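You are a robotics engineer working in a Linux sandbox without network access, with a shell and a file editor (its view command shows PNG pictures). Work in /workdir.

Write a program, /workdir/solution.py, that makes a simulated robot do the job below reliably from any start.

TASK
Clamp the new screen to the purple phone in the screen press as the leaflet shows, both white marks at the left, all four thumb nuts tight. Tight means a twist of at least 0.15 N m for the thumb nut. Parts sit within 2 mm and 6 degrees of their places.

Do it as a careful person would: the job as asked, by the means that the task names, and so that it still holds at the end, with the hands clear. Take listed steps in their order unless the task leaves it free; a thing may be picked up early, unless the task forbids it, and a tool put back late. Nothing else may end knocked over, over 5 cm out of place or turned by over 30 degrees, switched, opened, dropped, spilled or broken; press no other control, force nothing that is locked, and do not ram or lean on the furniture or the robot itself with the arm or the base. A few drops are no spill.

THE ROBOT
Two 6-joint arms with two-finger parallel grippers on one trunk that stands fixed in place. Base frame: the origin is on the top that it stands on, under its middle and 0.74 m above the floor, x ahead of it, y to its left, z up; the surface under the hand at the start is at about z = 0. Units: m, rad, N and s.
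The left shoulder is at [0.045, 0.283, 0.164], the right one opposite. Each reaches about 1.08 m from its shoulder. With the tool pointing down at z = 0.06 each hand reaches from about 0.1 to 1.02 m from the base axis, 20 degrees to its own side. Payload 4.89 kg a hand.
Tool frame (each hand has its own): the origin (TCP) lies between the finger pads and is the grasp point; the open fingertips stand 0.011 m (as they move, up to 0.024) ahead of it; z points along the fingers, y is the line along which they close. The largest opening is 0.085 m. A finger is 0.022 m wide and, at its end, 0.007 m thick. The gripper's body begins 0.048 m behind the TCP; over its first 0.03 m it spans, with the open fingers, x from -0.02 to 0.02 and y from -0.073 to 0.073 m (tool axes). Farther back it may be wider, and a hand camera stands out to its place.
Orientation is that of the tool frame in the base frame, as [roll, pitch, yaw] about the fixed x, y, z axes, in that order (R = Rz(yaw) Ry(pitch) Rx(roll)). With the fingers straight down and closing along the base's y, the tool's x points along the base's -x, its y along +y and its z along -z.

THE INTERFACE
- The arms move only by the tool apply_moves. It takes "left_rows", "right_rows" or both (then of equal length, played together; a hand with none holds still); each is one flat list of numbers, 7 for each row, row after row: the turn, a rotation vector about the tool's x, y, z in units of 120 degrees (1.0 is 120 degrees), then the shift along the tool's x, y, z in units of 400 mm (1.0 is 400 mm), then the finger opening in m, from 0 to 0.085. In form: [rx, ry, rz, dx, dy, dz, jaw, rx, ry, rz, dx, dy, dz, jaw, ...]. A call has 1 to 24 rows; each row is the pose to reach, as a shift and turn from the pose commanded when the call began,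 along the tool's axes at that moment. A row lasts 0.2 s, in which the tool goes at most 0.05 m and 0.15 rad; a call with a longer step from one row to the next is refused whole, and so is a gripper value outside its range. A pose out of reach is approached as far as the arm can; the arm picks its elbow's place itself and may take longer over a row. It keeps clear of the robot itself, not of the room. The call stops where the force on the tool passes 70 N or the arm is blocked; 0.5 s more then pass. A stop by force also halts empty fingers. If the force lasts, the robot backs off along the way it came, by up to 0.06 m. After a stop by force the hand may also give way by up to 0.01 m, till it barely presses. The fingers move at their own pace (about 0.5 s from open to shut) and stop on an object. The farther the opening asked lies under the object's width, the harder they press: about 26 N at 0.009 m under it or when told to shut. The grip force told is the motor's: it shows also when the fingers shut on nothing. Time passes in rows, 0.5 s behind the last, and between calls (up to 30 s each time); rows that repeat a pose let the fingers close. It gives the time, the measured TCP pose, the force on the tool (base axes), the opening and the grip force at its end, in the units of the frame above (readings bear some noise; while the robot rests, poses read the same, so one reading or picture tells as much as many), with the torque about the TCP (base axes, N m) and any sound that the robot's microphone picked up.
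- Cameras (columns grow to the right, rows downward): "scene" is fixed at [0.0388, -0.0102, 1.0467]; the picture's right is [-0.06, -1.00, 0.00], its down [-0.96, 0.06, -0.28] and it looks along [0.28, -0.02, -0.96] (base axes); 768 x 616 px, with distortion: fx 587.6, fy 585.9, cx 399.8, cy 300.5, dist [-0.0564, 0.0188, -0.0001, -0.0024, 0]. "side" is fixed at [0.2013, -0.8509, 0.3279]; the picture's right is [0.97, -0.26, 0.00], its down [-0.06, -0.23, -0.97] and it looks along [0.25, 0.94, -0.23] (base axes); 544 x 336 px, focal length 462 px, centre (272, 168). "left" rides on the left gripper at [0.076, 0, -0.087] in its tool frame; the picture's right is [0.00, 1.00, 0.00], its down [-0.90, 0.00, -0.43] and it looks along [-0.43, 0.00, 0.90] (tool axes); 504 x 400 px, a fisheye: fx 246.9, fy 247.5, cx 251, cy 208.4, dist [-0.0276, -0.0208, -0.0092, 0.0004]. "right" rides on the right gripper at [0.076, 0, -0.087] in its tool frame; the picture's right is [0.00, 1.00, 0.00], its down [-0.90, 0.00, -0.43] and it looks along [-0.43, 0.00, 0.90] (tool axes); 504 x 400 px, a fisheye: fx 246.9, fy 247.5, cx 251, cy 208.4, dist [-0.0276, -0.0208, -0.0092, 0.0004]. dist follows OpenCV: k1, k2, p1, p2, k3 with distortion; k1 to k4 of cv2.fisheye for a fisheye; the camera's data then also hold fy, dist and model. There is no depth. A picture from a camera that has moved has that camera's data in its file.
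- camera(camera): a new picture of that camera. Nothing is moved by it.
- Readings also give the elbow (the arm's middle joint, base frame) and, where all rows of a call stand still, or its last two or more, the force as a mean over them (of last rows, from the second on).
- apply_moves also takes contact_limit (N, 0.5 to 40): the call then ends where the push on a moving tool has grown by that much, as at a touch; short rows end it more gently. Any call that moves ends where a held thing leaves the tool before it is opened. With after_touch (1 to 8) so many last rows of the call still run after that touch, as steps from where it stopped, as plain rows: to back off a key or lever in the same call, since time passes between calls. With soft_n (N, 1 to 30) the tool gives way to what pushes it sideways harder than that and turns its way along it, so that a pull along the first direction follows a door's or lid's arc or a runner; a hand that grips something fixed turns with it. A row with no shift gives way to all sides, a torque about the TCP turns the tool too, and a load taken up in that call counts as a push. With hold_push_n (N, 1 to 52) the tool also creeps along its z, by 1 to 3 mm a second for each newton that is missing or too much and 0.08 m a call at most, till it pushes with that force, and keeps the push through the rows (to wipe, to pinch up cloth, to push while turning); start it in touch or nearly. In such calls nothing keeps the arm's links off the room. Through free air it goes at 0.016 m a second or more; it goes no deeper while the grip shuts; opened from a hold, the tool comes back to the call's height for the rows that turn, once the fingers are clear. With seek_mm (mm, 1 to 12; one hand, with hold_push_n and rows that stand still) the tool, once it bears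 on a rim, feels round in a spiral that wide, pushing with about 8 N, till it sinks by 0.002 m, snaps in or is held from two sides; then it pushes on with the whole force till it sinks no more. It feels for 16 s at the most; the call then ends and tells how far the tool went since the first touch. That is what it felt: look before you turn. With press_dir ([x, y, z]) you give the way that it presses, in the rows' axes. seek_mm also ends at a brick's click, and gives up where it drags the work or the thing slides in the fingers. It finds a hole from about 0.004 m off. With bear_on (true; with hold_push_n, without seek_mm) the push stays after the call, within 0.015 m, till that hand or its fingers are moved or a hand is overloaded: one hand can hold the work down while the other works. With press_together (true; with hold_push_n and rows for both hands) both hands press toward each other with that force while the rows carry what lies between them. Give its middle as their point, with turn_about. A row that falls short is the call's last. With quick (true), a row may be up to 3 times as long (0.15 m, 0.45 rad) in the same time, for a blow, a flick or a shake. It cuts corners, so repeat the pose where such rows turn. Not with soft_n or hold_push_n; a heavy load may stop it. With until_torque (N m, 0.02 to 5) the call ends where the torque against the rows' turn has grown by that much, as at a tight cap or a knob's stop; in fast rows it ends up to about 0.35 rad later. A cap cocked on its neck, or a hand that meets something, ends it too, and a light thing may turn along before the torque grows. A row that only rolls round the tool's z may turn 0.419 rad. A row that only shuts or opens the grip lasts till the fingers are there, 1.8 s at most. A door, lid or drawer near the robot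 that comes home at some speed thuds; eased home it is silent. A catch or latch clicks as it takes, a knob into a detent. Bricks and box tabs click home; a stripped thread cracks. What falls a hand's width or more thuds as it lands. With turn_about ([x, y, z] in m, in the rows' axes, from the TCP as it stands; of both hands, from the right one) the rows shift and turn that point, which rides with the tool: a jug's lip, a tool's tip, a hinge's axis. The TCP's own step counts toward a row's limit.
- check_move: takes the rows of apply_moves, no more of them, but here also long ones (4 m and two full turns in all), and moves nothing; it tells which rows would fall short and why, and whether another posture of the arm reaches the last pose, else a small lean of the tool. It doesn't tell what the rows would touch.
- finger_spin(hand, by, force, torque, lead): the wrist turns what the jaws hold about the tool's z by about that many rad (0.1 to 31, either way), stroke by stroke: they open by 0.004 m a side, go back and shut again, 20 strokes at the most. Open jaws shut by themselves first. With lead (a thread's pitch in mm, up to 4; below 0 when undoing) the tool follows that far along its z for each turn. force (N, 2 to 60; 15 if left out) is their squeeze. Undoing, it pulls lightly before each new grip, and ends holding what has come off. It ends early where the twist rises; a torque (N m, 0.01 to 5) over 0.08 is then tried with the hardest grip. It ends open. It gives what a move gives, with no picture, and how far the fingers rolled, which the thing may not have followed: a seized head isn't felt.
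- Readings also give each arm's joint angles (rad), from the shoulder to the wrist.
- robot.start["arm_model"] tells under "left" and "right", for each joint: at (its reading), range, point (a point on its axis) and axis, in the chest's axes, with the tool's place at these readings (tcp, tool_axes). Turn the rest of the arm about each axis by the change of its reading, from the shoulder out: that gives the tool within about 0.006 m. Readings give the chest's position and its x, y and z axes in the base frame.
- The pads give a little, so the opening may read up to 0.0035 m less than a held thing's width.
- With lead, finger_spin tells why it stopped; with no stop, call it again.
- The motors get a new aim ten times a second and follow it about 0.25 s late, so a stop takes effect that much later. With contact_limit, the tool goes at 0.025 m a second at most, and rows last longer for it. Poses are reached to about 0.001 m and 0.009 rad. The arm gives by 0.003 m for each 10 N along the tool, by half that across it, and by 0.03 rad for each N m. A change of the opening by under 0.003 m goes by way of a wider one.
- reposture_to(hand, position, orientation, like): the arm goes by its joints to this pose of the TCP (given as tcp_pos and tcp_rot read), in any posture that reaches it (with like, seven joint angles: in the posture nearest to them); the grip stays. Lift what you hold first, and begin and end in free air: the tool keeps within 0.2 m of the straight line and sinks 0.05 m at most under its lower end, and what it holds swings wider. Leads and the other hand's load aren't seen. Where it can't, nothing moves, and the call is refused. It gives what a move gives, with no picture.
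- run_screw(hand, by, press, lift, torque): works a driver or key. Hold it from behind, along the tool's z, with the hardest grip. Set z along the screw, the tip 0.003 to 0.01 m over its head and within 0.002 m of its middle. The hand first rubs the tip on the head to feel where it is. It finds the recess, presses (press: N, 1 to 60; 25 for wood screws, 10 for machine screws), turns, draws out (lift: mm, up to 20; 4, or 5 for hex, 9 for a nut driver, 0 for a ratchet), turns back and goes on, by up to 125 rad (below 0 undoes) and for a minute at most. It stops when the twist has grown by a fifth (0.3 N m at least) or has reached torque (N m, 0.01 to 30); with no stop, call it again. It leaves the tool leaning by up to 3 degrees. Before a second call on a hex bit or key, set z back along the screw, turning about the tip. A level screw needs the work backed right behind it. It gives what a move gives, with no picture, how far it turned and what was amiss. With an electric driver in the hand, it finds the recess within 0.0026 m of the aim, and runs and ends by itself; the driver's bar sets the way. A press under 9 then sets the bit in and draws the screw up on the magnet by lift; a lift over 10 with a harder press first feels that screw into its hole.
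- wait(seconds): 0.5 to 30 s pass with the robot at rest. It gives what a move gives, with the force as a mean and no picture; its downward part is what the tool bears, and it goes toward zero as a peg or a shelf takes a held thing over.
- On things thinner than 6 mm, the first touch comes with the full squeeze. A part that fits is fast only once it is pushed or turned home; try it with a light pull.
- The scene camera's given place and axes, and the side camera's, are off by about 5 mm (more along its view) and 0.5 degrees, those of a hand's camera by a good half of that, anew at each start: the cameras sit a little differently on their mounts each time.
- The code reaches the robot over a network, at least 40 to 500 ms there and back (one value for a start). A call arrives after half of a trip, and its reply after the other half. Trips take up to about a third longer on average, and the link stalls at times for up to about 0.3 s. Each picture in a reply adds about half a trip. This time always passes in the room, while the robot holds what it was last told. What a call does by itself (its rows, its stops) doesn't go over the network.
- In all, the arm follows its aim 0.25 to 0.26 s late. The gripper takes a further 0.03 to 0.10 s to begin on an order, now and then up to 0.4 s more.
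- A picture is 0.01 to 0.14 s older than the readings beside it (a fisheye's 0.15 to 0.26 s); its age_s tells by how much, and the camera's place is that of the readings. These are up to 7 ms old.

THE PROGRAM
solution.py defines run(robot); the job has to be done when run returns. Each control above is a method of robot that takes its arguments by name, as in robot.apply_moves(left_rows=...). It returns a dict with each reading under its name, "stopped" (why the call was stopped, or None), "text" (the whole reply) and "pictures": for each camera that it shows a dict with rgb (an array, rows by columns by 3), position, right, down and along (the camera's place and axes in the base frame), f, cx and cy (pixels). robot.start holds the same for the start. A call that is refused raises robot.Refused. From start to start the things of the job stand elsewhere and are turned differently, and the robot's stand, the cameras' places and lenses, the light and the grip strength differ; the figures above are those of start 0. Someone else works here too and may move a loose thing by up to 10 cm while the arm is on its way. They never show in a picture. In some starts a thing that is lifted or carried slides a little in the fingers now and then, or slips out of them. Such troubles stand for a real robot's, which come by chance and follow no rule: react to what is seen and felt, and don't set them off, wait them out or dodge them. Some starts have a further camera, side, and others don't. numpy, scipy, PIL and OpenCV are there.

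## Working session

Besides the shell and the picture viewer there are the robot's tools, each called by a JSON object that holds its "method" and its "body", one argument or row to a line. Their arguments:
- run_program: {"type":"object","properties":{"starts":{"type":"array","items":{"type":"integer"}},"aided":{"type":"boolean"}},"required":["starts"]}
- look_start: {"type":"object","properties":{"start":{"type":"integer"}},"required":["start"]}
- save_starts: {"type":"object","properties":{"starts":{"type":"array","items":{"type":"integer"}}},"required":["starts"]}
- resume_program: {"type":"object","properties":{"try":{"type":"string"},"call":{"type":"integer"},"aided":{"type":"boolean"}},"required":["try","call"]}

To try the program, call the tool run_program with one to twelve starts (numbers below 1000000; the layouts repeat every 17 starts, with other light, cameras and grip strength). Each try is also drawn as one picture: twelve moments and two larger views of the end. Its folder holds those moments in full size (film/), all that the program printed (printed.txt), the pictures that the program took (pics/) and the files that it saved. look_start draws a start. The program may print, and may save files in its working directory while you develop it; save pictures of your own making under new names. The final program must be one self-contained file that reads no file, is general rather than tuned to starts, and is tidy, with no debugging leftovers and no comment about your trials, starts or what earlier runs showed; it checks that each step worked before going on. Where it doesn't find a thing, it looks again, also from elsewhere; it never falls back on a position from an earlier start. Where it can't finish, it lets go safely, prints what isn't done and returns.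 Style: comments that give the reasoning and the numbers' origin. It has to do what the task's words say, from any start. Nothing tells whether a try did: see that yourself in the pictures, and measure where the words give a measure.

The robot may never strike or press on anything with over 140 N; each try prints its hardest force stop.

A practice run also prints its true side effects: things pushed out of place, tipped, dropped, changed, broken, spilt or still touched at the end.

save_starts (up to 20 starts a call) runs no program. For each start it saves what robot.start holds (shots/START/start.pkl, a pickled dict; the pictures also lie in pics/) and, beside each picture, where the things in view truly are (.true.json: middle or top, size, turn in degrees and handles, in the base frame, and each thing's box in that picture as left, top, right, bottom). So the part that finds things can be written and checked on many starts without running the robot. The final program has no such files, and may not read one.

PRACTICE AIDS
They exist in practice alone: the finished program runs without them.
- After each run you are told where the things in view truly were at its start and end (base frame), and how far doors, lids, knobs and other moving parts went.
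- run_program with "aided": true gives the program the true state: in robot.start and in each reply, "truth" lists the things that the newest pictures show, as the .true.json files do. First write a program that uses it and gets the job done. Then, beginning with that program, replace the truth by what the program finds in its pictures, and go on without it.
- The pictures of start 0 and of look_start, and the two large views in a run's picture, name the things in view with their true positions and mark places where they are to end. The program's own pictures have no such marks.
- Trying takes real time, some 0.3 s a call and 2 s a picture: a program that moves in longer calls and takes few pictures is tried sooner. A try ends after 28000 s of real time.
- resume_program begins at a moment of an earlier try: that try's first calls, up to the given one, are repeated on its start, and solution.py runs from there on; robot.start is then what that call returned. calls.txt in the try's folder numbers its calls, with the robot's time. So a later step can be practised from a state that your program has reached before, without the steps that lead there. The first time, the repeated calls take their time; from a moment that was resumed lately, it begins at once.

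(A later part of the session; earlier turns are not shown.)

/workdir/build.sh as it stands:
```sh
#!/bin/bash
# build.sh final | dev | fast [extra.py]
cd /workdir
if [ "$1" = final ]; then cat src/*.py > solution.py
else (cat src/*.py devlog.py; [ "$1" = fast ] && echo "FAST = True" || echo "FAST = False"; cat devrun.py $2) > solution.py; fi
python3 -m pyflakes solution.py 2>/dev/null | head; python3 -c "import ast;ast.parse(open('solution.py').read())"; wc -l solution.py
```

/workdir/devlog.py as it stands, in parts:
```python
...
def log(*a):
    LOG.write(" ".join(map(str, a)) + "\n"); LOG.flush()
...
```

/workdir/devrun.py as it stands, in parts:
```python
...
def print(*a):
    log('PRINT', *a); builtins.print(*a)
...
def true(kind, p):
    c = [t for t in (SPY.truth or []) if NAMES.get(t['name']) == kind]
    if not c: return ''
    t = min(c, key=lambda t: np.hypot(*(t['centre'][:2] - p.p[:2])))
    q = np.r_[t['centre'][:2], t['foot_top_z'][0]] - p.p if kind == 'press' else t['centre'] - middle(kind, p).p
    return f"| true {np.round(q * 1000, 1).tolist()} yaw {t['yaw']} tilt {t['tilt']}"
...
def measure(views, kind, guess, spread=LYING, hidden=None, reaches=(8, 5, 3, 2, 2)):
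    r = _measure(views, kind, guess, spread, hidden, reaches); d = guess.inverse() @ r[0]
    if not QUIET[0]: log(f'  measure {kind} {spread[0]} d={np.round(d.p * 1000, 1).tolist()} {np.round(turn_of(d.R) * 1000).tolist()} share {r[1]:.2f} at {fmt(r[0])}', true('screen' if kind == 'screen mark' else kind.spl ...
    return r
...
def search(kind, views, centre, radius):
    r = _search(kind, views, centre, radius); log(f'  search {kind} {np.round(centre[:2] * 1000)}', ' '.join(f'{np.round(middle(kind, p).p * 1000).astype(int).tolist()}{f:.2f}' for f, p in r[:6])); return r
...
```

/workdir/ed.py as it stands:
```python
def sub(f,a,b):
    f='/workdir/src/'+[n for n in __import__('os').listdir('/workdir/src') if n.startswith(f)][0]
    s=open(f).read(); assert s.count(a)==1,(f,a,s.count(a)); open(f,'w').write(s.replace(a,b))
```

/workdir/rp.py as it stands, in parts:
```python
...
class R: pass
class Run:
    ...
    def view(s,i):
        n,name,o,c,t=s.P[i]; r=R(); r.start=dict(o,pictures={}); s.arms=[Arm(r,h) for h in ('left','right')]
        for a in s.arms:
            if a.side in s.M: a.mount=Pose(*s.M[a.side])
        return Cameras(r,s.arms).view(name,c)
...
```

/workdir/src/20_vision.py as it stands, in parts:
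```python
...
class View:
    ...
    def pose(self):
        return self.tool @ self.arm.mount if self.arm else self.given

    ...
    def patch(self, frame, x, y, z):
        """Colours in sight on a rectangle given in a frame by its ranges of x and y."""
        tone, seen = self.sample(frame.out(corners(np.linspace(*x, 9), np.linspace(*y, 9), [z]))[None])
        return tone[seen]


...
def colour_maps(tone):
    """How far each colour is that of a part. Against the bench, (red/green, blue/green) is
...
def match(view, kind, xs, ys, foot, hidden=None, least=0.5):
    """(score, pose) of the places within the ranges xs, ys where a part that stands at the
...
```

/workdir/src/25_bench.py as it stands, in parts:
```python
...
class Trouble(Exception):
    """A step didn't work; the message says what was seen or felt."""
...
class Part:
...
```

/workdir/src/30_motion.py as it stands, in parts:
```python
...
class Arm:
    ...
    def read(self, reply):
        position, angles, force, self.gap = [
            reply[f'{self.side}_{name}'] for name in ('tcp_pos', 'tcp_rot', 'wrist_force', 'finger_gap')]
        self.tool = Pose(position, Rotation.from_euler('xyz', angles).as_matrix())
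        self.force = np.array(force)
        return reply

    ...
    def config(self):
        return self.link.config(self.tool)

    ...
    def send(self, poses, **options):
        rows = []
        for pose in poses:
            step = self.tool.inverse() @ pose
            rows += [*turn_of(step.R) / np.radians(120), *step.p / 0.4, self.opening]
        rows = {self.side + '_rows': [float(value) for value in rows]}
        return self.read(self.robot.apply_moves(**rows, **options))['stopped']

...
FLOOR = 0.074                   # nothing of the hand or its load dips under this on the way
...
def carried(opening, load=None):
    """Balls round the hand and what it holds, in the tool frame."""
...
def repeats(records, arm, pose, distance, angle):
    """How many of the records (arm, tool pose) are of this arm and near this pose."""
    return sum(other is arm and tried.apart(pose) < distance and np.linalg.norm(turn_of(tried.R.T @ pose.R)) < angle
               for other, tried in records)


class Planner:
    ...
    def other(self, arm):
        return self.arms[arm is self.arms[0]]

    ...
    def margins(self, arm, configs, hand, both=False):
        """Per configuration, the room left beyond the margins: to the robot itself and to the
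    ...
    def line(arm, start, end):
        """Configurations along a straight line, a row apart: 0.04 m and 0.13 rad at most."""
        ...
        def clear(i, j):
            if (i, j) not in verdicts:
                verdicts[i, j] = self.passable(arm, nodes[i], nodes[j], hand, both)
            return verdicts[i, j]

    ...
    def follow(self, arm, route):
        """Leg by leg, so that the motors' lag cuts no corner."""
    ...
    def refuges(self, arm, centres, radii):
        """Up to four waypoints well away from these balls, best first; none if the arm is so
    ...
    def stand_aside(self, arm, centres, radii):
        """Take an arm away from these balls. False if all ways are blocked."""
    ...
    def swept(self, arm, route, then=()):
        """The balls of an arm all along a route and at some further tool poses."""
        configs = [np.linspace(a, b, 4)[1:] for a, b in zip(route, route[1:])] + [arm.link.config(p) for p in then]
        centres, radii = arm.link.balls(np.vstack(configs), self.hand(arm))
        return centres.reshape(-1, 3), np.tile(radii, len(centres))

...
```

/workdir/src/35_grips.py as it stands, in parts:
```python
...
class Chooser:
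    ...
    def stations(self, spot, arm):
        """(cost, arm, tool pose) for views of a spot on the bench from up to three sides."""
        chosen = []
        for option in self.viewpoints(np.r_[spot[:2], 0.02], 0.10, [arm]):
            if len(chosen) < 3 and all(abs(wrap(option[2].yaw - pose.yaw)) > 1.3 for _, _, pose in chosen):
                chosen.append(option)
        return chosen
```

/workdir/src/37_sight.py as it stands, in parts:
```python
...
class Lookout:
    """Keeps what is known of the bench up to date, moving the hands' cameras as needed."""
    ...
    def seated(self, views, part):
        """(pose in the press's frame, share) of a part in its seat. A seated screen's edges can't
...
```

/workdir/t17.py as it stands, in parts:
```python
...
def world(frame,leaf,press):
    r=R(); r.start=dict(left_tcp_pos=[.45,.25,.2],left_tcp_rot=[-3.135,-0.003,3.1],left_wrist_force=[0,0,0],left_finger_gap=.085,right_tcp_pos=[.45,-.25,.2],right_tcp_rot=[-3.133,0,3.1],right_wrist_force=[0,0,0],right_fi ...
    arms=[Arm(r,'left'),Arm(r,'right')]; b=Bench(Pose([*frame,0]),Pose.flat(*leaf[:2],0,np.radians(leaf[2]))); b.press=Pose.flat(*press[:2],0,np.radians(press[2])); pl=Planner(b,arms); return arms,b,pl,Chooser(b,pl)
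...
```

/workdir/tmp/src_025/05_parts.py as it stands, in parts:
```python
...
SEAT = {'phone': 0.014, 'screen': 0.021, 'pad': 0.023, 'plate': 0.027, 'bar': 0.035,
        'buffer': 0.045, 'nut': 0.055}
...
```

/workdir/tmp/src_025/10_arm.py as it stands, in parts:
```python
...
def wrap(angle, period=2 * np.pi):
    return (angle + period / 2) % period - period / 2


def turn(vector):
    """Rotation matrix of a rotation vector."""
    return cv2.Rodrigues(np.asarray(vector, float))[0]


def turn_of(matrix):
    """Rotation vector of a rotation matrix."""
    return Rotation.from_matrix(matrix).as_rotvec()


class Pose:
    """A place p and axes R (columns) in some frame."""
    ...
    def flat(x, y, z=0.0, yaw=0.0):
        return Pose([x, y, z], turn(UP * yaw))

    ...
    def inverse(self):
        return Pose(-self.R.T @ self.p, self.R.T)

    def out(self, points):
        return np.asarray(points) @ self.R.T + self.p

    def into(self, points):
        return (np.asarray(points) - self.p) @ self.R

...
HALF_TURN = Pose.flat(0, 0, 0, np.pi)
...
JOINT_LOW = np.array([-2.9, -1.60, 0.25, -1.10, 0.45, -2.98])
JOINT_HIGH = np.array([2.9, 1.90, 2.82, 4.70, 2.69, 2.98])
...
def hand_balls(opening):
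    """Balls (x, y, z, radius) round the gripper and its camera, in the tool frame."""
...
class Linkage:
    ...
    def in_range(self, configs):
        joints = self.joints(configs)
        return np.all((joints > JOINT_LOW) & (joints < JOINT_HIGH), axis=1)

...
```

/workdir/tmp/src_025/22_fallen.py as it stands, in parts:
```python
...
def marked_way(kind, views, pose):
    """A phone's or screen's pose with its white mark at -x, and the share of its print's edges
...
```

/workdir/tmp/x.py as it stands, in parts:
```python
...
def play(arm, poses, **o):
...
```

```bash
cd /workdir && grep -n "in_range\|margins(" src/*.py devrun.py; python3 - <<'E'
from ed import sub
sub('10','''    def in_range(self, configs):
        joints = self.joints(configs)
        return np.all((joints > JOINT_LOW) & (joints < JOINT_HIGH), axis=1)
''','''    def excess(self, configs):
        """By how much the worst joint is past its range; negative within it."""
        joints = self.joints(configs)
        return np.maximum(JOINT_LOW - joints, joints - JOINT_HIGH).max(1)
''')
sub('30','''        """Per configuration, the room left beyond the margins: to the robot itself and to the
        furniture. Unless `both`, the other arm is taken to be out of the way, but for its foot."""''',
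'''        """The room left beyond the margins, with a column for each configuration: three rows for
        the robot itself, then the furniture, the bench and the joints' ranges. Unless `both`, the
        other arm is taken to be out of the way, but for its foot."""''')
sub('30','''        room.append((centres[:, links, 2] - radii[links]).min(1) - FLOOR)
        return np.min(own, 0), np.where(allowed & arm.link.in_range(configs), np.min(room, 0), -1.0)

    def slack(self, arm, configs, hand, both=False):
        return np.minimum(*self.margins(arm, configs, hand, both))
''','''        excess = np.where(allowed, arm.link.excess(configs), np.pi)
        return np.array([*own, *room, (centres[:, links, 2] - radii[links]).min(1) - FLOOR,
                         np.where(excess > 0, -0.1 * excess, 1.0)])

    def slack(self, arm, configs, hand, both=False):
        return self.margins(arm, configs, hand, both).min(0)
''')
sub('30','''        own, room = self.margins(arm, configs, carried(opening, load))
''','''        own, room = np.split(self.margins(arm, configs, carried(opening, load)), [3])
''')
sub('30',"own.min() + 0.012, own[-1]) < 0","own.min() + 0.012, own[:, -1].min()) < 0")
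sub('30','''        slack = self.slack(arm, configs, hand, both)
        places, axes''','''        margins = self.margins(arm, configs, hand, both)
        places, axes''')
sub('30','''        # On its way the hand strays by some 8 mm, but a tight start or goal must be left or reached.
        return (slack.min() > min(0.012, slack[0], slack[-1]) - 0.002
                and lowest.min() > min(FLOOR, lowest[0] - 0.002))
''','''        # On its way the hand strays by some 8 mm, but a tight start or goal must be left or
        # reached. Being too near one thing there is no licence to come too near another.
        ends = margins[:, [0, -1]].min(1)
        needed = np.minimum(ends, np.clip(ends.min(), 0.002, 0.012)) - 0.002
        return (margins.min(1) > needed).all() and lowest.min() > min(FLOOR, lowest[0] - 0.002)
''')
# blocked arms
sub('25','''

class Box:''','''

class Impasse(Trouble):
    """An arm can't get where it is sent."""


class Box:''')
sub('30','''            reached = np.argmin([np.linalg.norm(pose.p - self.tool.p) for pose in way])
            self.send(way[reached::-1][:4])
            raise Trouble(f'the {self.side} arm was blocked')
''','''            reached = np.argmin([len(self.line_to(pose, 0.002)) for pose in way])
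            self.send(self.line_to(way[max(reached - 4, 0)]))
            raise Impasse(f'the {self.side} arm was blocked')
''')
sub('30','''    def slide(self, goal, stride=0.02, **options):
        """A short way in a straight line."""
        shift, spin = goal.p - self.tool.p, turn_of(self.tool.R.T @ goal.R)
        count = int(min(24, max(np.linalg.norm(shift) / stride, np.linalg.norm(spin) / 0.1) + 1))
        return self.play([Pose(self.tool.p + shift * s, self.tool.R @ turn(spin * s))
                          for s in np.arange(1, count + 1) / count], **options)
''','''    def line_to(self, goal, stride=0.02):
        """Poses for a short way in a straight line."""
        shift, spin = goal.p - self.tool.p, turn_of(self.tool.R.T @ goal.R)
        count = int(min(24, max(np.linalg.norm(shift) / stride, np.linalg.norm(spin) / 0.1) + 1))
        return [Pose(self.tool.p + shift * s, self.tool.R @ turn(spin * s)) for s in np.arange(1, count + 1) / count]

    def slide(self, goal, stride=0.02, **options):
        return self.play(self.line_to(goal, stride), **options)
''')
sub('30','''            reached = np.argmin([len(self.line_to(pose, 0.002)) for pose in way])
''','''            reached = np.argmin([np.linalg.norm(pose.out(0.2 * np.eye(3)) - self.tool.out(0.2 * np.eye(3))) for pose in way])
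''')
sub('30',"raise Trouble(f'the {arm.side} arm fell short on its way","raise Impasse(f'the {arm.side} arm fell short on its way")
sub('30','''        goal, other = arm.link.config(pose), self.other(arm)
        route = self.route(arm, goal, False)
        if route is not None:
            needed = self.swept(arm, route, then)
            if not self.stand_aside(other, *needed):        # then this arm has to give way first
                self.stand_aside(arm, *self.swept(other, [other.config, self.refuges(other, *needed)[0]]))
                self.stand_aside(other, *needed)
            route = self.route(arm, goal, True)
        if route is None:
            self.dead_ends.append((arm, pose))
            raise Trouble(f'no clear way for the {arm.side} arm')
        self.follow(arm, route)
''','''        goal, other = arm.link.config(pose), self.other(arm)
        try:
            route = self.route(arm, goal, False)
            if route is not None:
                needed = self.swept(arm, route, then)
                if not self.stand_aside(other, *needed):    # then this arm has to give way first
                    self.stand_aside(arm, *self.swept(other, [other.config, self.refuges(other, *needed)[0]]))
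                    self.stand_aside(other, *needed)
                route = self.route(arm, goal, True)
            if route is None:
                raise Impasse(f'no clear way for the {arm.side} arm')
            self.follow(arm, route)
        except Impasse:
            self.dead_ends.append((arm, pose))
            raise
''')
sub('30',"+ 3 * repeats(self.dead_ends","+ 2 * repeats(self.dead_ends")
sub('40','''        """Do a step; after trouble, get clear and try again."""
''','''        """Do a step; after trouble, get clear and try again."""
        self.planner.dead_ends.clear()
''')
sub('40',"self.spin(arm, 18, torque)","self.spin(arm, 24, torque)")
# plate
sub('37','''        place, so it counts only where the rest of the phone's print is covered."""''','''        place, so it counts only where the rest of the phone's print is covered. Likewise the
        plate's outline is the pad's, so it counts only where the pad's orange is covered."""''')
sub('37','''            share = 0.0
        return self.bench.press.inverse()''','''            share = 0.0
        if part.kind == 'plate':
            face = np.vstack([view.patch(pose, (-0.05, 0.05), (-0.02, 0.02), 0.004) for view in views])
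            share *= colour_maps(face)['orange'].sum() < 0.3 * len(face)
        return self.bench.press.inverse()''')
E
cat > t19.py <<'E'
from rp import *
import re
def marked2(views,pose):
    fits=[]
    for way,x in itertools.product([pose,pose@HALF_TURN],(0,-0.004,0.004)):
        rim,share=measure(views,'screen',way@Pose([x,0,0]),(0.002,0.002,1e-5,1e-5,1e-5,0.01),reaches=(4,3,2))
        fits.append((rim,measure(views,'screen mark',rim,(0.001,0.001)+(1e-5,)*4,reaches=(4,3,2))[1],share))
    return max(fits,key=lambda f:f[1]+f[2])
for d in sorted(glob.glob('runs/02[456]_*')):
    L=open(d+'/log.txt').read().split('\n'); r=None; pic=None
    for k,l in enumerate(L):
        m=re.search(r'camera \w+ pic (\d+)',l)
        if m: pic=int(m[1])
        m=re.match(r'  measure screen 0.01 .*share (\S+) at \[(.*?)\] (\S+) tilt.*true \[(.*?)\]',l)
        if m:
            r=r or Run(d[5:]); v=r.view(pic); p=Pose.flat(*np.array(eval(m[2]))/1000,np.radians(float(m[3]))); t=r.true(pic,'screen')
            q,ms,s=marked2([v],p); q0,m0=marked_way('screen',[v],p)
            print(d[5:],pic,'before',np.round(t.into(q0.p)[:2]*1000,1),m[1],f'{m0:.2f}','after',np.round(t.into(q.p)[:2]*1000,1),f'{s:.2f} {ms:.2f}',round(np.degrees(wrap(q.yaw-t.yaw)),1))
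E
export OMP_NUM_THREADS=1; timeout 550 python3 t19.py
```

```text
src/10_arm.py:172:    def in_range(self, configs):
src/30_motion.py:138:    def margins(self, arm, configs, hand, both=False):
src/30_motion.py:156:        return np.min(own, 0), np.where(allowed & arm.link.in_range(configs), np.min(room, 0), -1.0)
src/30_motion.py:159:        return np.minimum(*self.margins(arm, configs, hand, both))
src/30_motion.py:166:        own, room = self.margins(arm, configs, carried(opening, load))
024_start15 0 before [2.6 2.8] 0.95 1.00 after [2.6 2.8] 0.96 1.00 0.3
024_start2 0 before [1.9 3.9] 0.99 1.00 after [1.8 3.9] 0.99 1.00 0.1
024_start61 11 before [0.2 0.1] 0.99 0.91 after [0.2 0.1] 0.99 0.91 -0.1
024_start62 14 before [0. 0.] 0.94 1.00 after [-0.  0.] 0.94 1.00 0.2
024_start63 11 before [-0.3  0. ] 0.99 1.00 after [-0.3 -0. ] 0.99 1.00 0.2
024_start64 11 before [-0.1  0.1] 0.97 1.00 after [-0.1  0.1] 0.97 1.00 0.2
024_start66 11 before [-0.1  0.4] 0.97 1.00 after [-0.1  0.4] 0.97 1.00 0.0
024_start67 13 before [3.8 0.2] 0.85 1.00 after [-0.4  0.2] 0.99 1.00 0.1
025_start17 21 before [-0.8  0.3] 0.97 1.00 after [-0.8  0.3] 0.97 1.00 -0.5
025_start20 21 before [0. 0.] 0.97 1.00 after [-0.  0.] 0.97 1.00 -0.0
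025_start22 21 before [1.5 3.7] 0.53 0.00 after [1.5 3.7] 0.51 0.00 -0.3
025_start22 22 before [4.5 1.1] 0.65 0.00 after [-0.9  1.1] 0.54 0.82 -0.4
025_start26 21 before [0.  0.4] 0.99 1.00 after [0.  0.4] 0.99 1.00 -0.2
025_start35 23 before [-0.3  0.1] 0.94 1.00 after [-0.4  0.1] 0.94 1.00 -0.4
025_start70 15 before [-0.2  0.1] 1.00 1.00 after [-0.2  0.1] 1.00 1.00 0.5
025_start72 13 before [ 0.7 -0. ] 0.99 1.00 after [ 0.7 -0. ] 0.99 1.00 0.5
025_start74 15 before [0.1 0.1] 0.99 1.00 after [0.1 0.1] 0.99 1.00 0.2
025_start75 13 before [-0.2 -0.1] 0.99 1.00 after [-0.2 -0.1] 0.97 1.00 -0.1
025_start76 18 before [0.  0.2] 0.94 0.82 after [-0.   0.2] 0.95 0.82 -0.2
025_start82 11 before [-0.1  0. ] 0.96 1.00 after [-0.1 -0. ] 0.96 1.00 0.0
025_start84 11 before [ 0.4 -0.1] 0.90 1.00 after [ 0.4 -0.1] 0.90 1.00 -0.1
026_start17 21 before [ 0.1 -0.1] 0.97 1.00 after [ 0.1 -0.1] 0.97 1.00 -0.0
026_start22 25 before [-0.6 -0.1] 0.99 1.00 after [-0.6 -0.1] 0.99 1.00 0.0
026_start85 11 before [0.  0.3] 0.93 0.86 after [-0.   0.3] 0.93 0.86 0.3
026_start86 11 before [0.1 0.3] 0.96 1.00 after [0.1 0.3] 0.96 1.00 0.4
026_start88 11 before [-4.9  0.4] 0.80 0.41 after [-0.1  0.4] 0.96 1.00 -0.1
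026_start89 13 before [-0.2  0. ] 1.00 1.00 after [-0.2  0. ] 1.00 1.00 0.9
026_start90 11 before [-0.1  0.1] 0.96 0.77 after [-0.2  0.1] 0.96 0.77 -0.5
026_start91 22 before [0.1 0.1] 0.97 1.00 after [0.1 0.1] 0.97 1.00 -0.1
026_start92 18 before [-0.4  0. ] 0.99 1.00 after [-0.4 -0. ] 0.99 1.00 -0.1
026_start93 15 before [-0.  -0.3] 0.96 0.82 after [ 0.  -0.2] 0.96 0.82 -0.3
026_start94 11 before [-4.   0.3] 0.78 0.45 after [0.5 0.3] 0.99 1.00 -0.1
```

```bash
cd /workdir && python3 - <<'E'
from ed import sub
sub('22','''    that agree. Glare can pass for the mark by its brightness, but not by its four edges."""''',
'''    that agree. Glare can pass for the mark by its brightness, but not by its four edges. The
    mark or a shadow can pass for the screen's end, so that is sought from 4 mm off too."""''')
sub('22','''    shares = [measure(views, 'screen mark', way, (0.001, 0.001) + (1e-5,) * 4, reaches=(4, 3, 2))[1] for way in ways]
    return ways[np.argmax(shares)], max(shares)
''','''    rims = [measure(views, kind, way @ Pose([x, 0, 0]), (0.002, 0.002, 1e-5, 1e-5, 1e-5, 0.01), reaches=(4, 3, 2))
            for way in ways for x in (0, -0.004, 0.004)]
    marks = [measure(views, 'screen mark', rim, (0.001, 0.001) + (1e-5,) * 4, reaches=(4, 3, 2))[1] for rim, _ in rims]
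    best = np.argmax(np.add(marks, [share for _, share in rims]))
    return rims[best][0], marks[best]
''')
E
cat > t20.py <<'E'
from rp import *
from t17 import world
import re
# (1) the move that met the wall; (2) plate check on all seated plates and on the false one
r=Run('026_start22')
arms,b,pl,ch=world((.335,-.050),(.502,-.024,-1),(.321,-.046,-100)); L,Rr=arms
o=r.P[181][2]; L.read(o); Rr.read(o)
for c,_,pose in ch.stations(np.array([.18,.265,0]),L):
    rt=pl.route(L,L.link.config(pose),True)
    print(round(c,2),pose.p,None if rt is None else [round(float(pl.margins(L,np.linspace(a,e,30),hand_balls(.085),True)[3].min()),3) for a,e in zip(rt,rt[1:])])
for d in sorted(glob.glob('runs/026_*')):
    T=open(d+'/log.txt').read().split('\n'); pics=[]; r=Run(d[5:])
    for l in T:
        m=re.search(r'camera \w+ pic (\d+)',l)
        if m: pics.append(int(m[1]))
        m=re.search(r'measure (filled )?press .* at \[(.*?)\] (\S+) tilt',l)
        if m: b.press=Pose.flat(*np.array(eval(m[2]))/1000,np.radians(float(m[3])))
        if l.startswith('  seated') and ' plate ' in l:
            views=[r.view(i) for i in pics[-3 if 'multi' in l else -1:]]
            lk=Lookout(None,ch); part=Part('plate',Pose.flat(0,0,SEAT['plate']))
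            face=np.vstack([v.patch(b.press@part.pose,(-.05,.05),(-.02,.02),.004) for v in views])
            print(d[5:],l[16:],'->',round(float(lk.seated(views,part)[1]),2),len(face),colour_maps(face)['orange'].mean().round(2))
E
export OMP_NUM_THREADS=1; timeout 550 python3 t20.py
```

```text
0.56 [0.22 0.27 0.12] [0.015, 0.053]
0.91 [0.18 0.18 0.12] [0.013, 0.039]
1.15 [0.21 0.24 0.12] [0.013, 0.004]
026_start17 plate [3.5, 3.0, -0.7] share 0.52 multi -> 0.0 242 1.0
026_start17 plate [-0.1, 0.5, 0.3] share 0.73 -> 0.73 81 0.0
026_start22 plate [2.5, 0.9, -0.8] share 0.63 multi -> 0.0 243 1.0
026_start26 plate [3.4, -1.1, -0.4] share 0.62 multi -> 0.0 228 1.0
026_start26 plate [-0.6, -0.3, -0.0] share 0.88 -> 0.88 81 0.0
026_start85 plate [1.7, 1.0, -0.6] share 0.33 multi -> 0.0 243 1.0
026_start85 plate [-0.2, -0.9, -0.0] share 0.85 -> 0.85 81 0.0
026_start86 plate [1.1, 0.2, -0.5] share 0.85 -> 0.85 81 0.0
026_start88 plate [-0.6, -0.6, 0.2] share 0.85 -> 0.85 81 0.0
026_start89 plate [-0.6, -0.1, 0.1] share 0.80 -> 0.71 81 0.0
026_start90 plate [-0.2, -0.3, -0.3] share 0.81 -> 0.81 81 0.0
026_start91 plate [0.1, -0.3, -0.0] share 0.60 -> 0.6 81 0.0
026_start92 plate [0.1, 0.2, 0.3] share 0.77 -> 0.76 81 0.0
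026_start93 plate [0.9, -0.5, -0.2] share 0.82 -> 0.82 81 0.0
026_start94 plate [0.4, -0.7, -0.6] share 0.85 -> 0.85 81 0.0
```

```bash
cd /workdir && grep -ohiE "'(sound|heard)[^,}]*" runs/026_*/log.txt | sed -E 's/[0-9.]+//g' | sort | uniq -c | sort -rn | head; grep -ic crack runs/026_*/log.txt | tr '\n' ' '; echo; ./build.sh final; awk 'length>120{print FILENAME":"FNR": "length}' src/*.py; grep -n -iE "start [0-9]|trial|earlier run|debug|todo|batch|layout" solution.py; python3 - <<'E'
import ast,re
s=open('/workdir/solution.py').read(); t=ast.parse(s)
names=[n.name for n in ast.walk(t) if isinstance(n,(ast.FunctionDef,ast.ClassDef))]+[x.id for n in t.body if isinstance(n,ast.Assign) for tt in n.targets for x in ast.walk(tt) if isinstance(x,ast.Name)]
print('unused:',[n for n in names if not n.startswith('__') and len(re.findall(r'\b'+n+r'\b',s))<2])
E
```

```text
      4 'heard': 'thud'
runs/026_start17/log.txt:0 runs/026_start22/log.txt:0 runs/026_start26/log.txt:0 runs/026_start85/log.txt:0 runs/026_start86/log.txt:0 runs/026_start88/log.txt:0 runs/026_start89/log.txt:0 runs/026_start90/log.txt:0 runs/026_start91/log.txt:0 runs/026_start92/log.txt:0 runs/026_start93/log.txt:0 runs/026_start94/log.txt:0 
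2411 solution.py
src/20_vision.py:337: 128
src/22_fallen.py:61: 124
src/22_fallen.py:95: 126
src/25_bench.py:49: 126
src/25_bench.py:73: 121
src/30_motion.py:44: 125
src/35_grips.py:201: 123
src/35_grips.py:251: 122
src/37_sight.py:254: 127
537:        trials = best + corners(*[np.linspace(-s, s, n) for s, n in zip(spans, counts)])
538:        cos, sin = np.cos(trials[:, 2:]), np.sin(trials[:, 2:])
544:                tone, shown = view.sample(np.stack([trials[:, :1] + cos * x - sin * y,
545:                                                    trials[:, 1:2] + sin * x + cos * y, z + 0 * cos], -1))
551:        best = trials[score.argmax()]
740:    """For trial poses (middles and axes), how well the part's colour fills its silhouette and
774:    first. Random trials are bred: the best of each neighbourhood gets ever nearer offspring."""
780:    # The first trials lie where all views show the part's colour.
unused: ['run']
```

```bash
cd /workdir && ls && wc -l src/*.py && awk 'length>120 {print FILENAME": "FNR": "length}' src/*.py && grep -n -i "trial" src/*.py
```

```text
build.sh
cl.sh
dev.py
devlog.py
devrun.py
drops.py
e1.py
e2.py
e3.py
e4.py
e5.py
e6.py
e7.py
e8.py
e9.py
ed.py
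exp1.py
exp2.py
exp_base.py
fit0.py
mk.py
mont.py
nuts.py
orc.py
pics
pm.py
pm2.py
rp.py
runs
shots
slides.py
sm.sh
solution.py
src
start0
stats.py
t1.py
t10.py
t11.py
t12.py
t13.py
t14.py
t15.py
t16.py
t17.py
t18.py
t19.py
t2.py
t20.py
t3.py
t4.py
t5.py
t6.py
t7.py
t8.py
t9.py
tmp
tp.py
ts.py
tsv.py
tv.py
    10 src/00_head.py
    40 src/05_parts.py
   203 src/10_arm.py
   468 src/20_vision.py
   138 src/22_fallen.py
   142 src/25_bench.py
   306 src/30_motion.py
   288 src/35_grips.py
   335 src/37_sight.py
   471 src/40_job.py
    10 src/50_run.py
  2411 total
src/20_vision.py: 337: 128
src/22_fallen.py: 61: 124
src/22_fallen.py: 95: 126
src/25_bench.py: 49: 126
src/25_bench.py: 73: 121
src/30_motion.py: 44: 125
src/35_grips.py: 201: 123
src/35_grips.py: 251: 122
src/37_sight.py: 254: 127
src/20_vision.py:284:        trials = best + corners(*[np.linspace(-s, s, n) for s, n in zip(spans, counts)])
src/20_vision.py:285:        cos, sin = np.cos(trials[:, 2:]), np.sin(trials[:, 2:])
src/20_vision.py:291:                tone, shown = view.sample(np.stack([trials[:, :1] + cos * x - sin * y,
src/20_vision.py:292:                                                    trials[:, 1:2] + sin * x + cos * y, z + 0 * cos], -1))
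src/20_vision.py:298:        best = trials[score.argmax()]
src/22_fallen.py:19:    """For trial poses (middles and axes), how well the part's colour fills its silhouette and
src/22_fallen.py:53:    first. Random trials are bred: the best of each neighbourhood gets ever nearer offspring."""
src/22_fallen.py:59:    # The first trials lie where all views show the part's colour.
```

```bash
cd /workdir && cat src/00_head.py src/05_parts.py src/10_arm.py
```

```text
"""Clamp the new screen to the phone in the screen press."""
import itertools
from collections import namedtuple
from contextlib import contextmanager, suppress

import cv2
import numpy as np
from scipy.ndimage import map_coordinates
from scipy.sparse.csgraph import dijkstra
from scipy.spatial.transform import Rotation


# --------------------------------------------------------------------------------------
# The kit. Sizes are in metres, measured in close pictures and by touch. A part's frame has
# its origin in the middle of its underside and x along its length.
# --------------------------------------------------------------------------------------
SIZE = {'press': (0.176, 0.124, 0.014), 'mat': (0.180, 0.160, 0.003),
        'phone': (0.132, 0.060, 0.008), 'screen': (0.128, 0.056, 0.002),
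        'pad': (0.131, 0.059, 0.004), 'plate': (0.131, 0.059, 0.008),
        'bar': (0.112, 0.018, 0.010), 'buffer': (0.018, 0.018, 0.010),
        'nut': (0.025, 0.025, 0.014)}
NUT_HUB, HUB_RADIUS = 0.0045, 0.008                 # a nut's wheel stands this high on its hub
RADIUS = {'buffer': 0.0087, 'nut': 0.0124}          # as their edges show
SLABS = ('phone', 'screen', 'pad', 'plate')         # the leaflet's steps 2 to 5
MARKED = ('phone', 'screen')
RINGS = ('buffer', 'nut')
COUNT = {'press': 1, 'phone': 1, 'screen': 1, 'pad': 1, 'plate': 1, 'bar': 2, 'buffer': 4, 'nut': 4}
MAT_OFFSET = 0.235                                  # of each mat from the middle between them
RISER, RISER_OFFSET = (0.044, 0.110, 0.012), 0.047  # two blocks on each mat carry the slabs

# In the press's frame its label runs along the edge at -y, so the white marks belong at -x.
STUDS = [(x, y) for x in (-0.036, 0.036) for y in (-0.046, 0.046)]
STUD_TOP = 0.064
NEST_INNER, NEST_OUTER, NEST_ARM_END, NEST_TOP = (0.0665, 0.0305), (0.0765, 0.0384), 0.050, 0.032
# Height of each part's underside in the finished stack.
SEAT = {'phone': 0.014, 'screen': 0.021, 'pad': 0.023, 'plate': 0.027, 'bar': 0.035,
        'buffer': 0.045, 'nut': 0.055}

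# The leaflet's sheet, from the middle of its lower edge: half width, lean back and height.
LEAFLET_HALF, LEAFLET_DEPTH, LEAFLET_TOP = 0.212, 0.150, 0.270

# What isn't part of the job keeps its place by the mats: ranges of x and y from the middle
# between the mats, and heights.
FURNITURE = {'left wall': ((-1.5, 1.0), (0.60, 1.2), 2.0), 'back wall': ((0.415, 1.0), (-2.0, 2.0), 2.0),
             'cup': ((0.285, 0.390), (-0.425, -0.320), 0.125), 'bottle': ((0.275, 0.355), (0.46, 0.54), 0.21),
             'other kit, small parts': ((-0.10, 0.14), (-0.58, -0.43), 0.03),
             'other kit, posts': ((-0.045, 0.05), (-0.465, -0.44), 0.085),
             'other kit, tall parts': ((-0.11, 0.165), (-1.2, -0.505), 0.21),
             'other kit, leaflet': ((0.18, 0.42), (-1.2, -0.66), 0.29)}
WORKTOP = (-0.37, 0.40), (-0.43, 0.58)              # where loose parts may lie, likewise


# --------------------------------------------------------------------------------------
# Geometry
# --------------------------------------------------------------------------------------
UP = np.array([0.0, 0.0, 1.0])


def wrap(angle, period=2 * np.pi):
    return (angle + period / 2) % period - period / 2


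def turn(vector):
    """Rotation matrix of a rotation vector."""
    return cv2.Rodrigues(np.asarray(vector, float))[0]


def turn_of(matrix):
    """Rotation vector of a rotation matrix."""
    return Rotation.from_matrix(matrix).as_rotvec()


class Pose:
    """A place p and axes R (columns) in some frame."""

    def __init__(self, p, R=None):
        self.p = np.array(p, float)
        self.R = np.eye(3) if R is None else R

    @staticmethod
    def flat(x, y, z=0.0, yaw=0.0):
        return Pose([x, y, z], turn(UP * yaw))

    @property
    def yaw(self):
        return np.arctan2(self.R[1, 0], self.R[0, 0])

    def __matmul__(self, other):
        return Pose(self.out(other.p), self.R @ other.R)

    def inverse(self):
        return Pose(-self.R.T @ self.p, self.R.T)

    def out(self, points):
        return np.asarray(points) @ self.R.T + self.p

    def into(self, points):
        return (np.asarray(points) - self.p) @ self.R

    def moved(self, shift):
        return Pose(self.p + shift, self.R)

    def nudged(self, step):
        """Shifted by step[:3] and turned by step[3:], both in its own axes."""
        return Pose(self.out(step[:3]), self.R @ turn(step[3:]))

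    def apart(self, other):
        """Distance on the plan."""
        return np.linalg.norm((self.p - other.p)[:2])


HALF_TURN = Pose.flat(0, 0, 0, np.pi)


def rolled(angle):
    return Pose([0, 0, 0], turn([angle, 0, 0]))


def middle(kind, pose):
    return pose @ Pose([0, 0, SIZE[kind][2] / 2])


def tool_axes(heading, lean=0.0, roll=0.0):
    """Fingers down, the camera's side (tool x) towards `heading`. A lean about the closing
    line moves the wrist away from the camera's side, a roll towards one finger."""
    c, s = np.cos(heading), np.sin(heading)
    return np.array([[c, s, 0], [s, -c, 0], [0, 0, -1.0]]) @ turn([roll, 0, 0]) @ turn([0, lean, 0])


def tip_reach(opening):
    """How far the fingertips stand ahead of the TCP (measured by touching the bench)."""
    return np.interp(opening, [0.0, 0.018, 0.025, 0.040, 0.056, 0.060, 0.070, 0.085],
                     [0.0239, 0.0242, 0.0240, 0.0225, 0.0198, 0.0189, 0.0160, 0.0107])


# --------------------------------------------------------------------------------------
# The arms as chains of balls
# --------------------------------------------------------------------------------------
# The right arm, from robot.start["arm_model"]; the left one is its mirror image.
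ARM_BASE = np.array([0.06, -0.42, 0.164])
UPPER_ARM, FOREARM, SIDE_STEP, WRIST_LINK, HAND_LENGTH = 0.425, 0.392, 0.134, 0.100, 0.242
# Joint ranges (swing, shoulder, elbow, three of the wrist), a little inside the real ones
# and away from the stretched elbow and the straight wrist, where steering is poor.
JOINT_LOW = np.array([-2.9, -1.60, 0.25, -1.10, 0.45, -2.98])
JOINT_HIGH = np.array([2.9, 1.90, 2.82, 4.70, 2.69, 2.98])


def chain(start, end, radius, count):
    return np.c_[np.linspace(start, end, count), np.full(count, radius)]


# The trunk as the pictures show it: a foot, a bracket and a pole that leans backwards.
TRUNK = np.vstack([[[0, 0, 0.025, 0.053]],
                   chain([-0.10, 0.012, 0.08], [0.064, 0.012, 0.08], 0.02, 9),
                   chain([-0.10, -0.012, 0.08], [0.064, -0.012, 0.08], 0.02, 9),
                   chain([0, 0, 0.10], [-0.17, 0, 0.80], 0.028, 22)])


def hand_balls(opening):
    """Balls (x, y, z, radius) round the gripper and its camera, in the tool frame."""
    tip, half = tip_reach(opening), opening / 2
    finger = np.array([[x, half + y, tip - back, r] for x in (-0.007, 0.0, 0.007)
                       for y, back, r in ((0.0035, 0.004, 0.0045), (0.004, 0.012, 0.005),
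                                          (0.006, 0.025, 0.007))]
                      + [[0, half + 0.014, tip - 0.044, 0.016],
                         [0, 0.047 + 0.11 * opening, -0.066, 0.018],
                         [0, 0.016 + half / 2, -0.050, 0.019]])
    body = [[0, 0, -0.088, 0.042], [0, 0, -0.125, 0.040],
            [0.078, 0, -0.102, 0.030], [0.045, 0, -0.128, 0.022]]
    return np.vstack([finger, finger * [1, -1, 1, 1], body])


class Linkage:
    """One arm's kinematics in the posture that it starts in. A configuration is (swing,
    reach and height of the wrist, the wrist's pitch, bend and roll): straight lines between
    configurations go round the arm's own base and keep an upright tool upright."""
    FOOT, INNER, OUTER = 3, 15, 26                  # the balls up to the shoulder, elbow and wrist

    def __init__(self, side):
        self.mirror = np.array([1.0, 1.0 if side == 'right' else -1.0, 1.0])
        self.base = ARM_BASE * self.mirror

    def config(self, pose):
        """The configuration for a tool pose; NaN where the wrist can't get there."""
        x, z = pose.R[:, 0] * self.mirror, pose.R[:, 2] * self.mirror
        wrist = pose.p * self.mirror - HAND_LENGTH * z - ARM_BASE
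        distance = np.hypot(wrist[0], wrist[1])
        if distance < SIDE_STEP + 0.01:
            return np.full(6, np.nan)
        swing = wrap(np.arctan2(wrist[1], wrist[0]) - np.arcsin(SIDE_STEP / distance))
        ahead = np.array([np.cos(swing), np.sin(swing), 0])
        pitch = np.arctan2(-z @ ahead, -z[2])
        link = np.cos(pitch) * ahead - np.sin(pitch) * UP
        wrist = wrist - WRIST_LINK * link
        return np.array([swing, wrist @ ahead, wrist[2], pitch, np.arccos(z @ np.cross(UP, ahead)),
                         np.arctan2(-x @ np.cross(z, link), -x @ link)])

    def frames(self, configs):
        swing, reach, height, pitch, bend, roll = np.atleast_2d(configs).T[:, :, None]
        ahead = np.cos(swing) * [1, 0, 0] + np.sin(swing) * [0, 1, 0]
        side = np.cross(UP, ahead)
        link = np.cos(pitch) * ahead - np.sin(pitch) * UP
        z = np.cos(bend) * side - np.sin(bend) * (np.sin(pitch) * ahead + np.cos(pitch) * UP)
        x = -np.cos(roll) * link - np.sin(roll) * np.cross(z, link)
        wrist = ARM_BASE + reach * ahead + height * UP
        tcp = wrist + SIDE_STEP * side + WRIST_LINK * link + HAND_LENGTH * z
        x, z = x * self.mirror, z * self.mirror
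        return ahead, side, link, wrist, tcp * self.mirror, np.stack([x, np.cross(z, x), z], -1)

    def pose(self, config):
        tcp, axes = self.frames(config)[-2:]
        return Pose(tcp[0], axes[0])

    def joints(self, configs):
        swing, reach, height, pitch, bend, roll = np.atleast_2d(configs).T
        elbow = np.arccos(np.clip((reach ** 2 + height ** 2 - UPPER_ARM ** 2 - FOREARM ** 2)
                                  / (2 * UPPER_ARM * FOREARM), -1, 1))
        shoulder = np.arctan2(reach, height) - np.arctan2(
            FOREARM * np.sin(elbow), UPPER_ARM + FOREARM * np.cos(elbow))
        return np.stack([swing, shoulder, elbow, shoulder + elbow - pitch, bend, roll], -1)

    def excess(self, configs):
        """By how much the worst joint is past its range; negative within it."""
        joints = self.joints(configs)
        return np.maximum(JOINT_LOW - joints, joints - JOINT_HIGH).max(1)

    def balls(self, configs, carried):
        """Centres (configuration, ball, 3) and radii of the arm's links, followed by those of
        `carried`, balls in the tool frame. The radii are the housings' in the pictures."""
        ahead, side, link, wrist, tcp, axes = self.frames(configs)
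        shoulder = self.joints(configs)[:, 1:2]
        base = ARM_BASE + 0 * ahead
        elbow = base + UPPER_ARM * (np.sin(shoulder) * ahead + np.cos(shoulder) * UP)
        outer = wrist + SIDE_STEP * side
        links = [(base - 0.13 * UP, base, 0.065, 3),
                 (base + 0.06 * side, base + 0.155 * side, 0.062, 3),
                 (base + 0.138 * side, elbow + 0.138 * side, 0.052, 10),
                 (elbow + 0.155 * side, elbow + 0.01 * side, 0.062, 3),
                 (elbow + 0.007 * side, wrist + 0.007 * side, 0.044, 10),
                 (wrist - 0.015 * side, outer, 0.043, 4),
                 (outer - 0.015 * link, outer + WRIST_LINK * link, 0.043, 3)]
        centres = [np.linspace(a, b, n, axis=1) * self.mirror for a, b, _, n in links]
        carried = np.vstack([chain([0, 0, -0.257], [0, 0, -0.165], 0.043, 4), carried])
        centres.append(tcp[:, None] + carried[:, :3] @ axes.transpose(0, 2, 1))
        radii = [np.full(n, r) for _, _, r, n in links] + [carried[:, 3]]
        return np.concatenate(centres, 1), np.concatenate(radii)


def ball_gap(centres, radii, others, other_radii):
    """Per configuration, the least gap between two sets of balls."""
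    a, b = centres.astype(np.float32), others.astype(np.float32)
    square = (a * a).sum(-1)[..., None] + (b * b).sum(-1)[..., None, :] - 2 * a @ np.swapaxes(b, -1, -2)
    return ((np.sqrt(np.abs(square)) - other_radii.astype(np.float32)).min(2) - radii).min(1)
```

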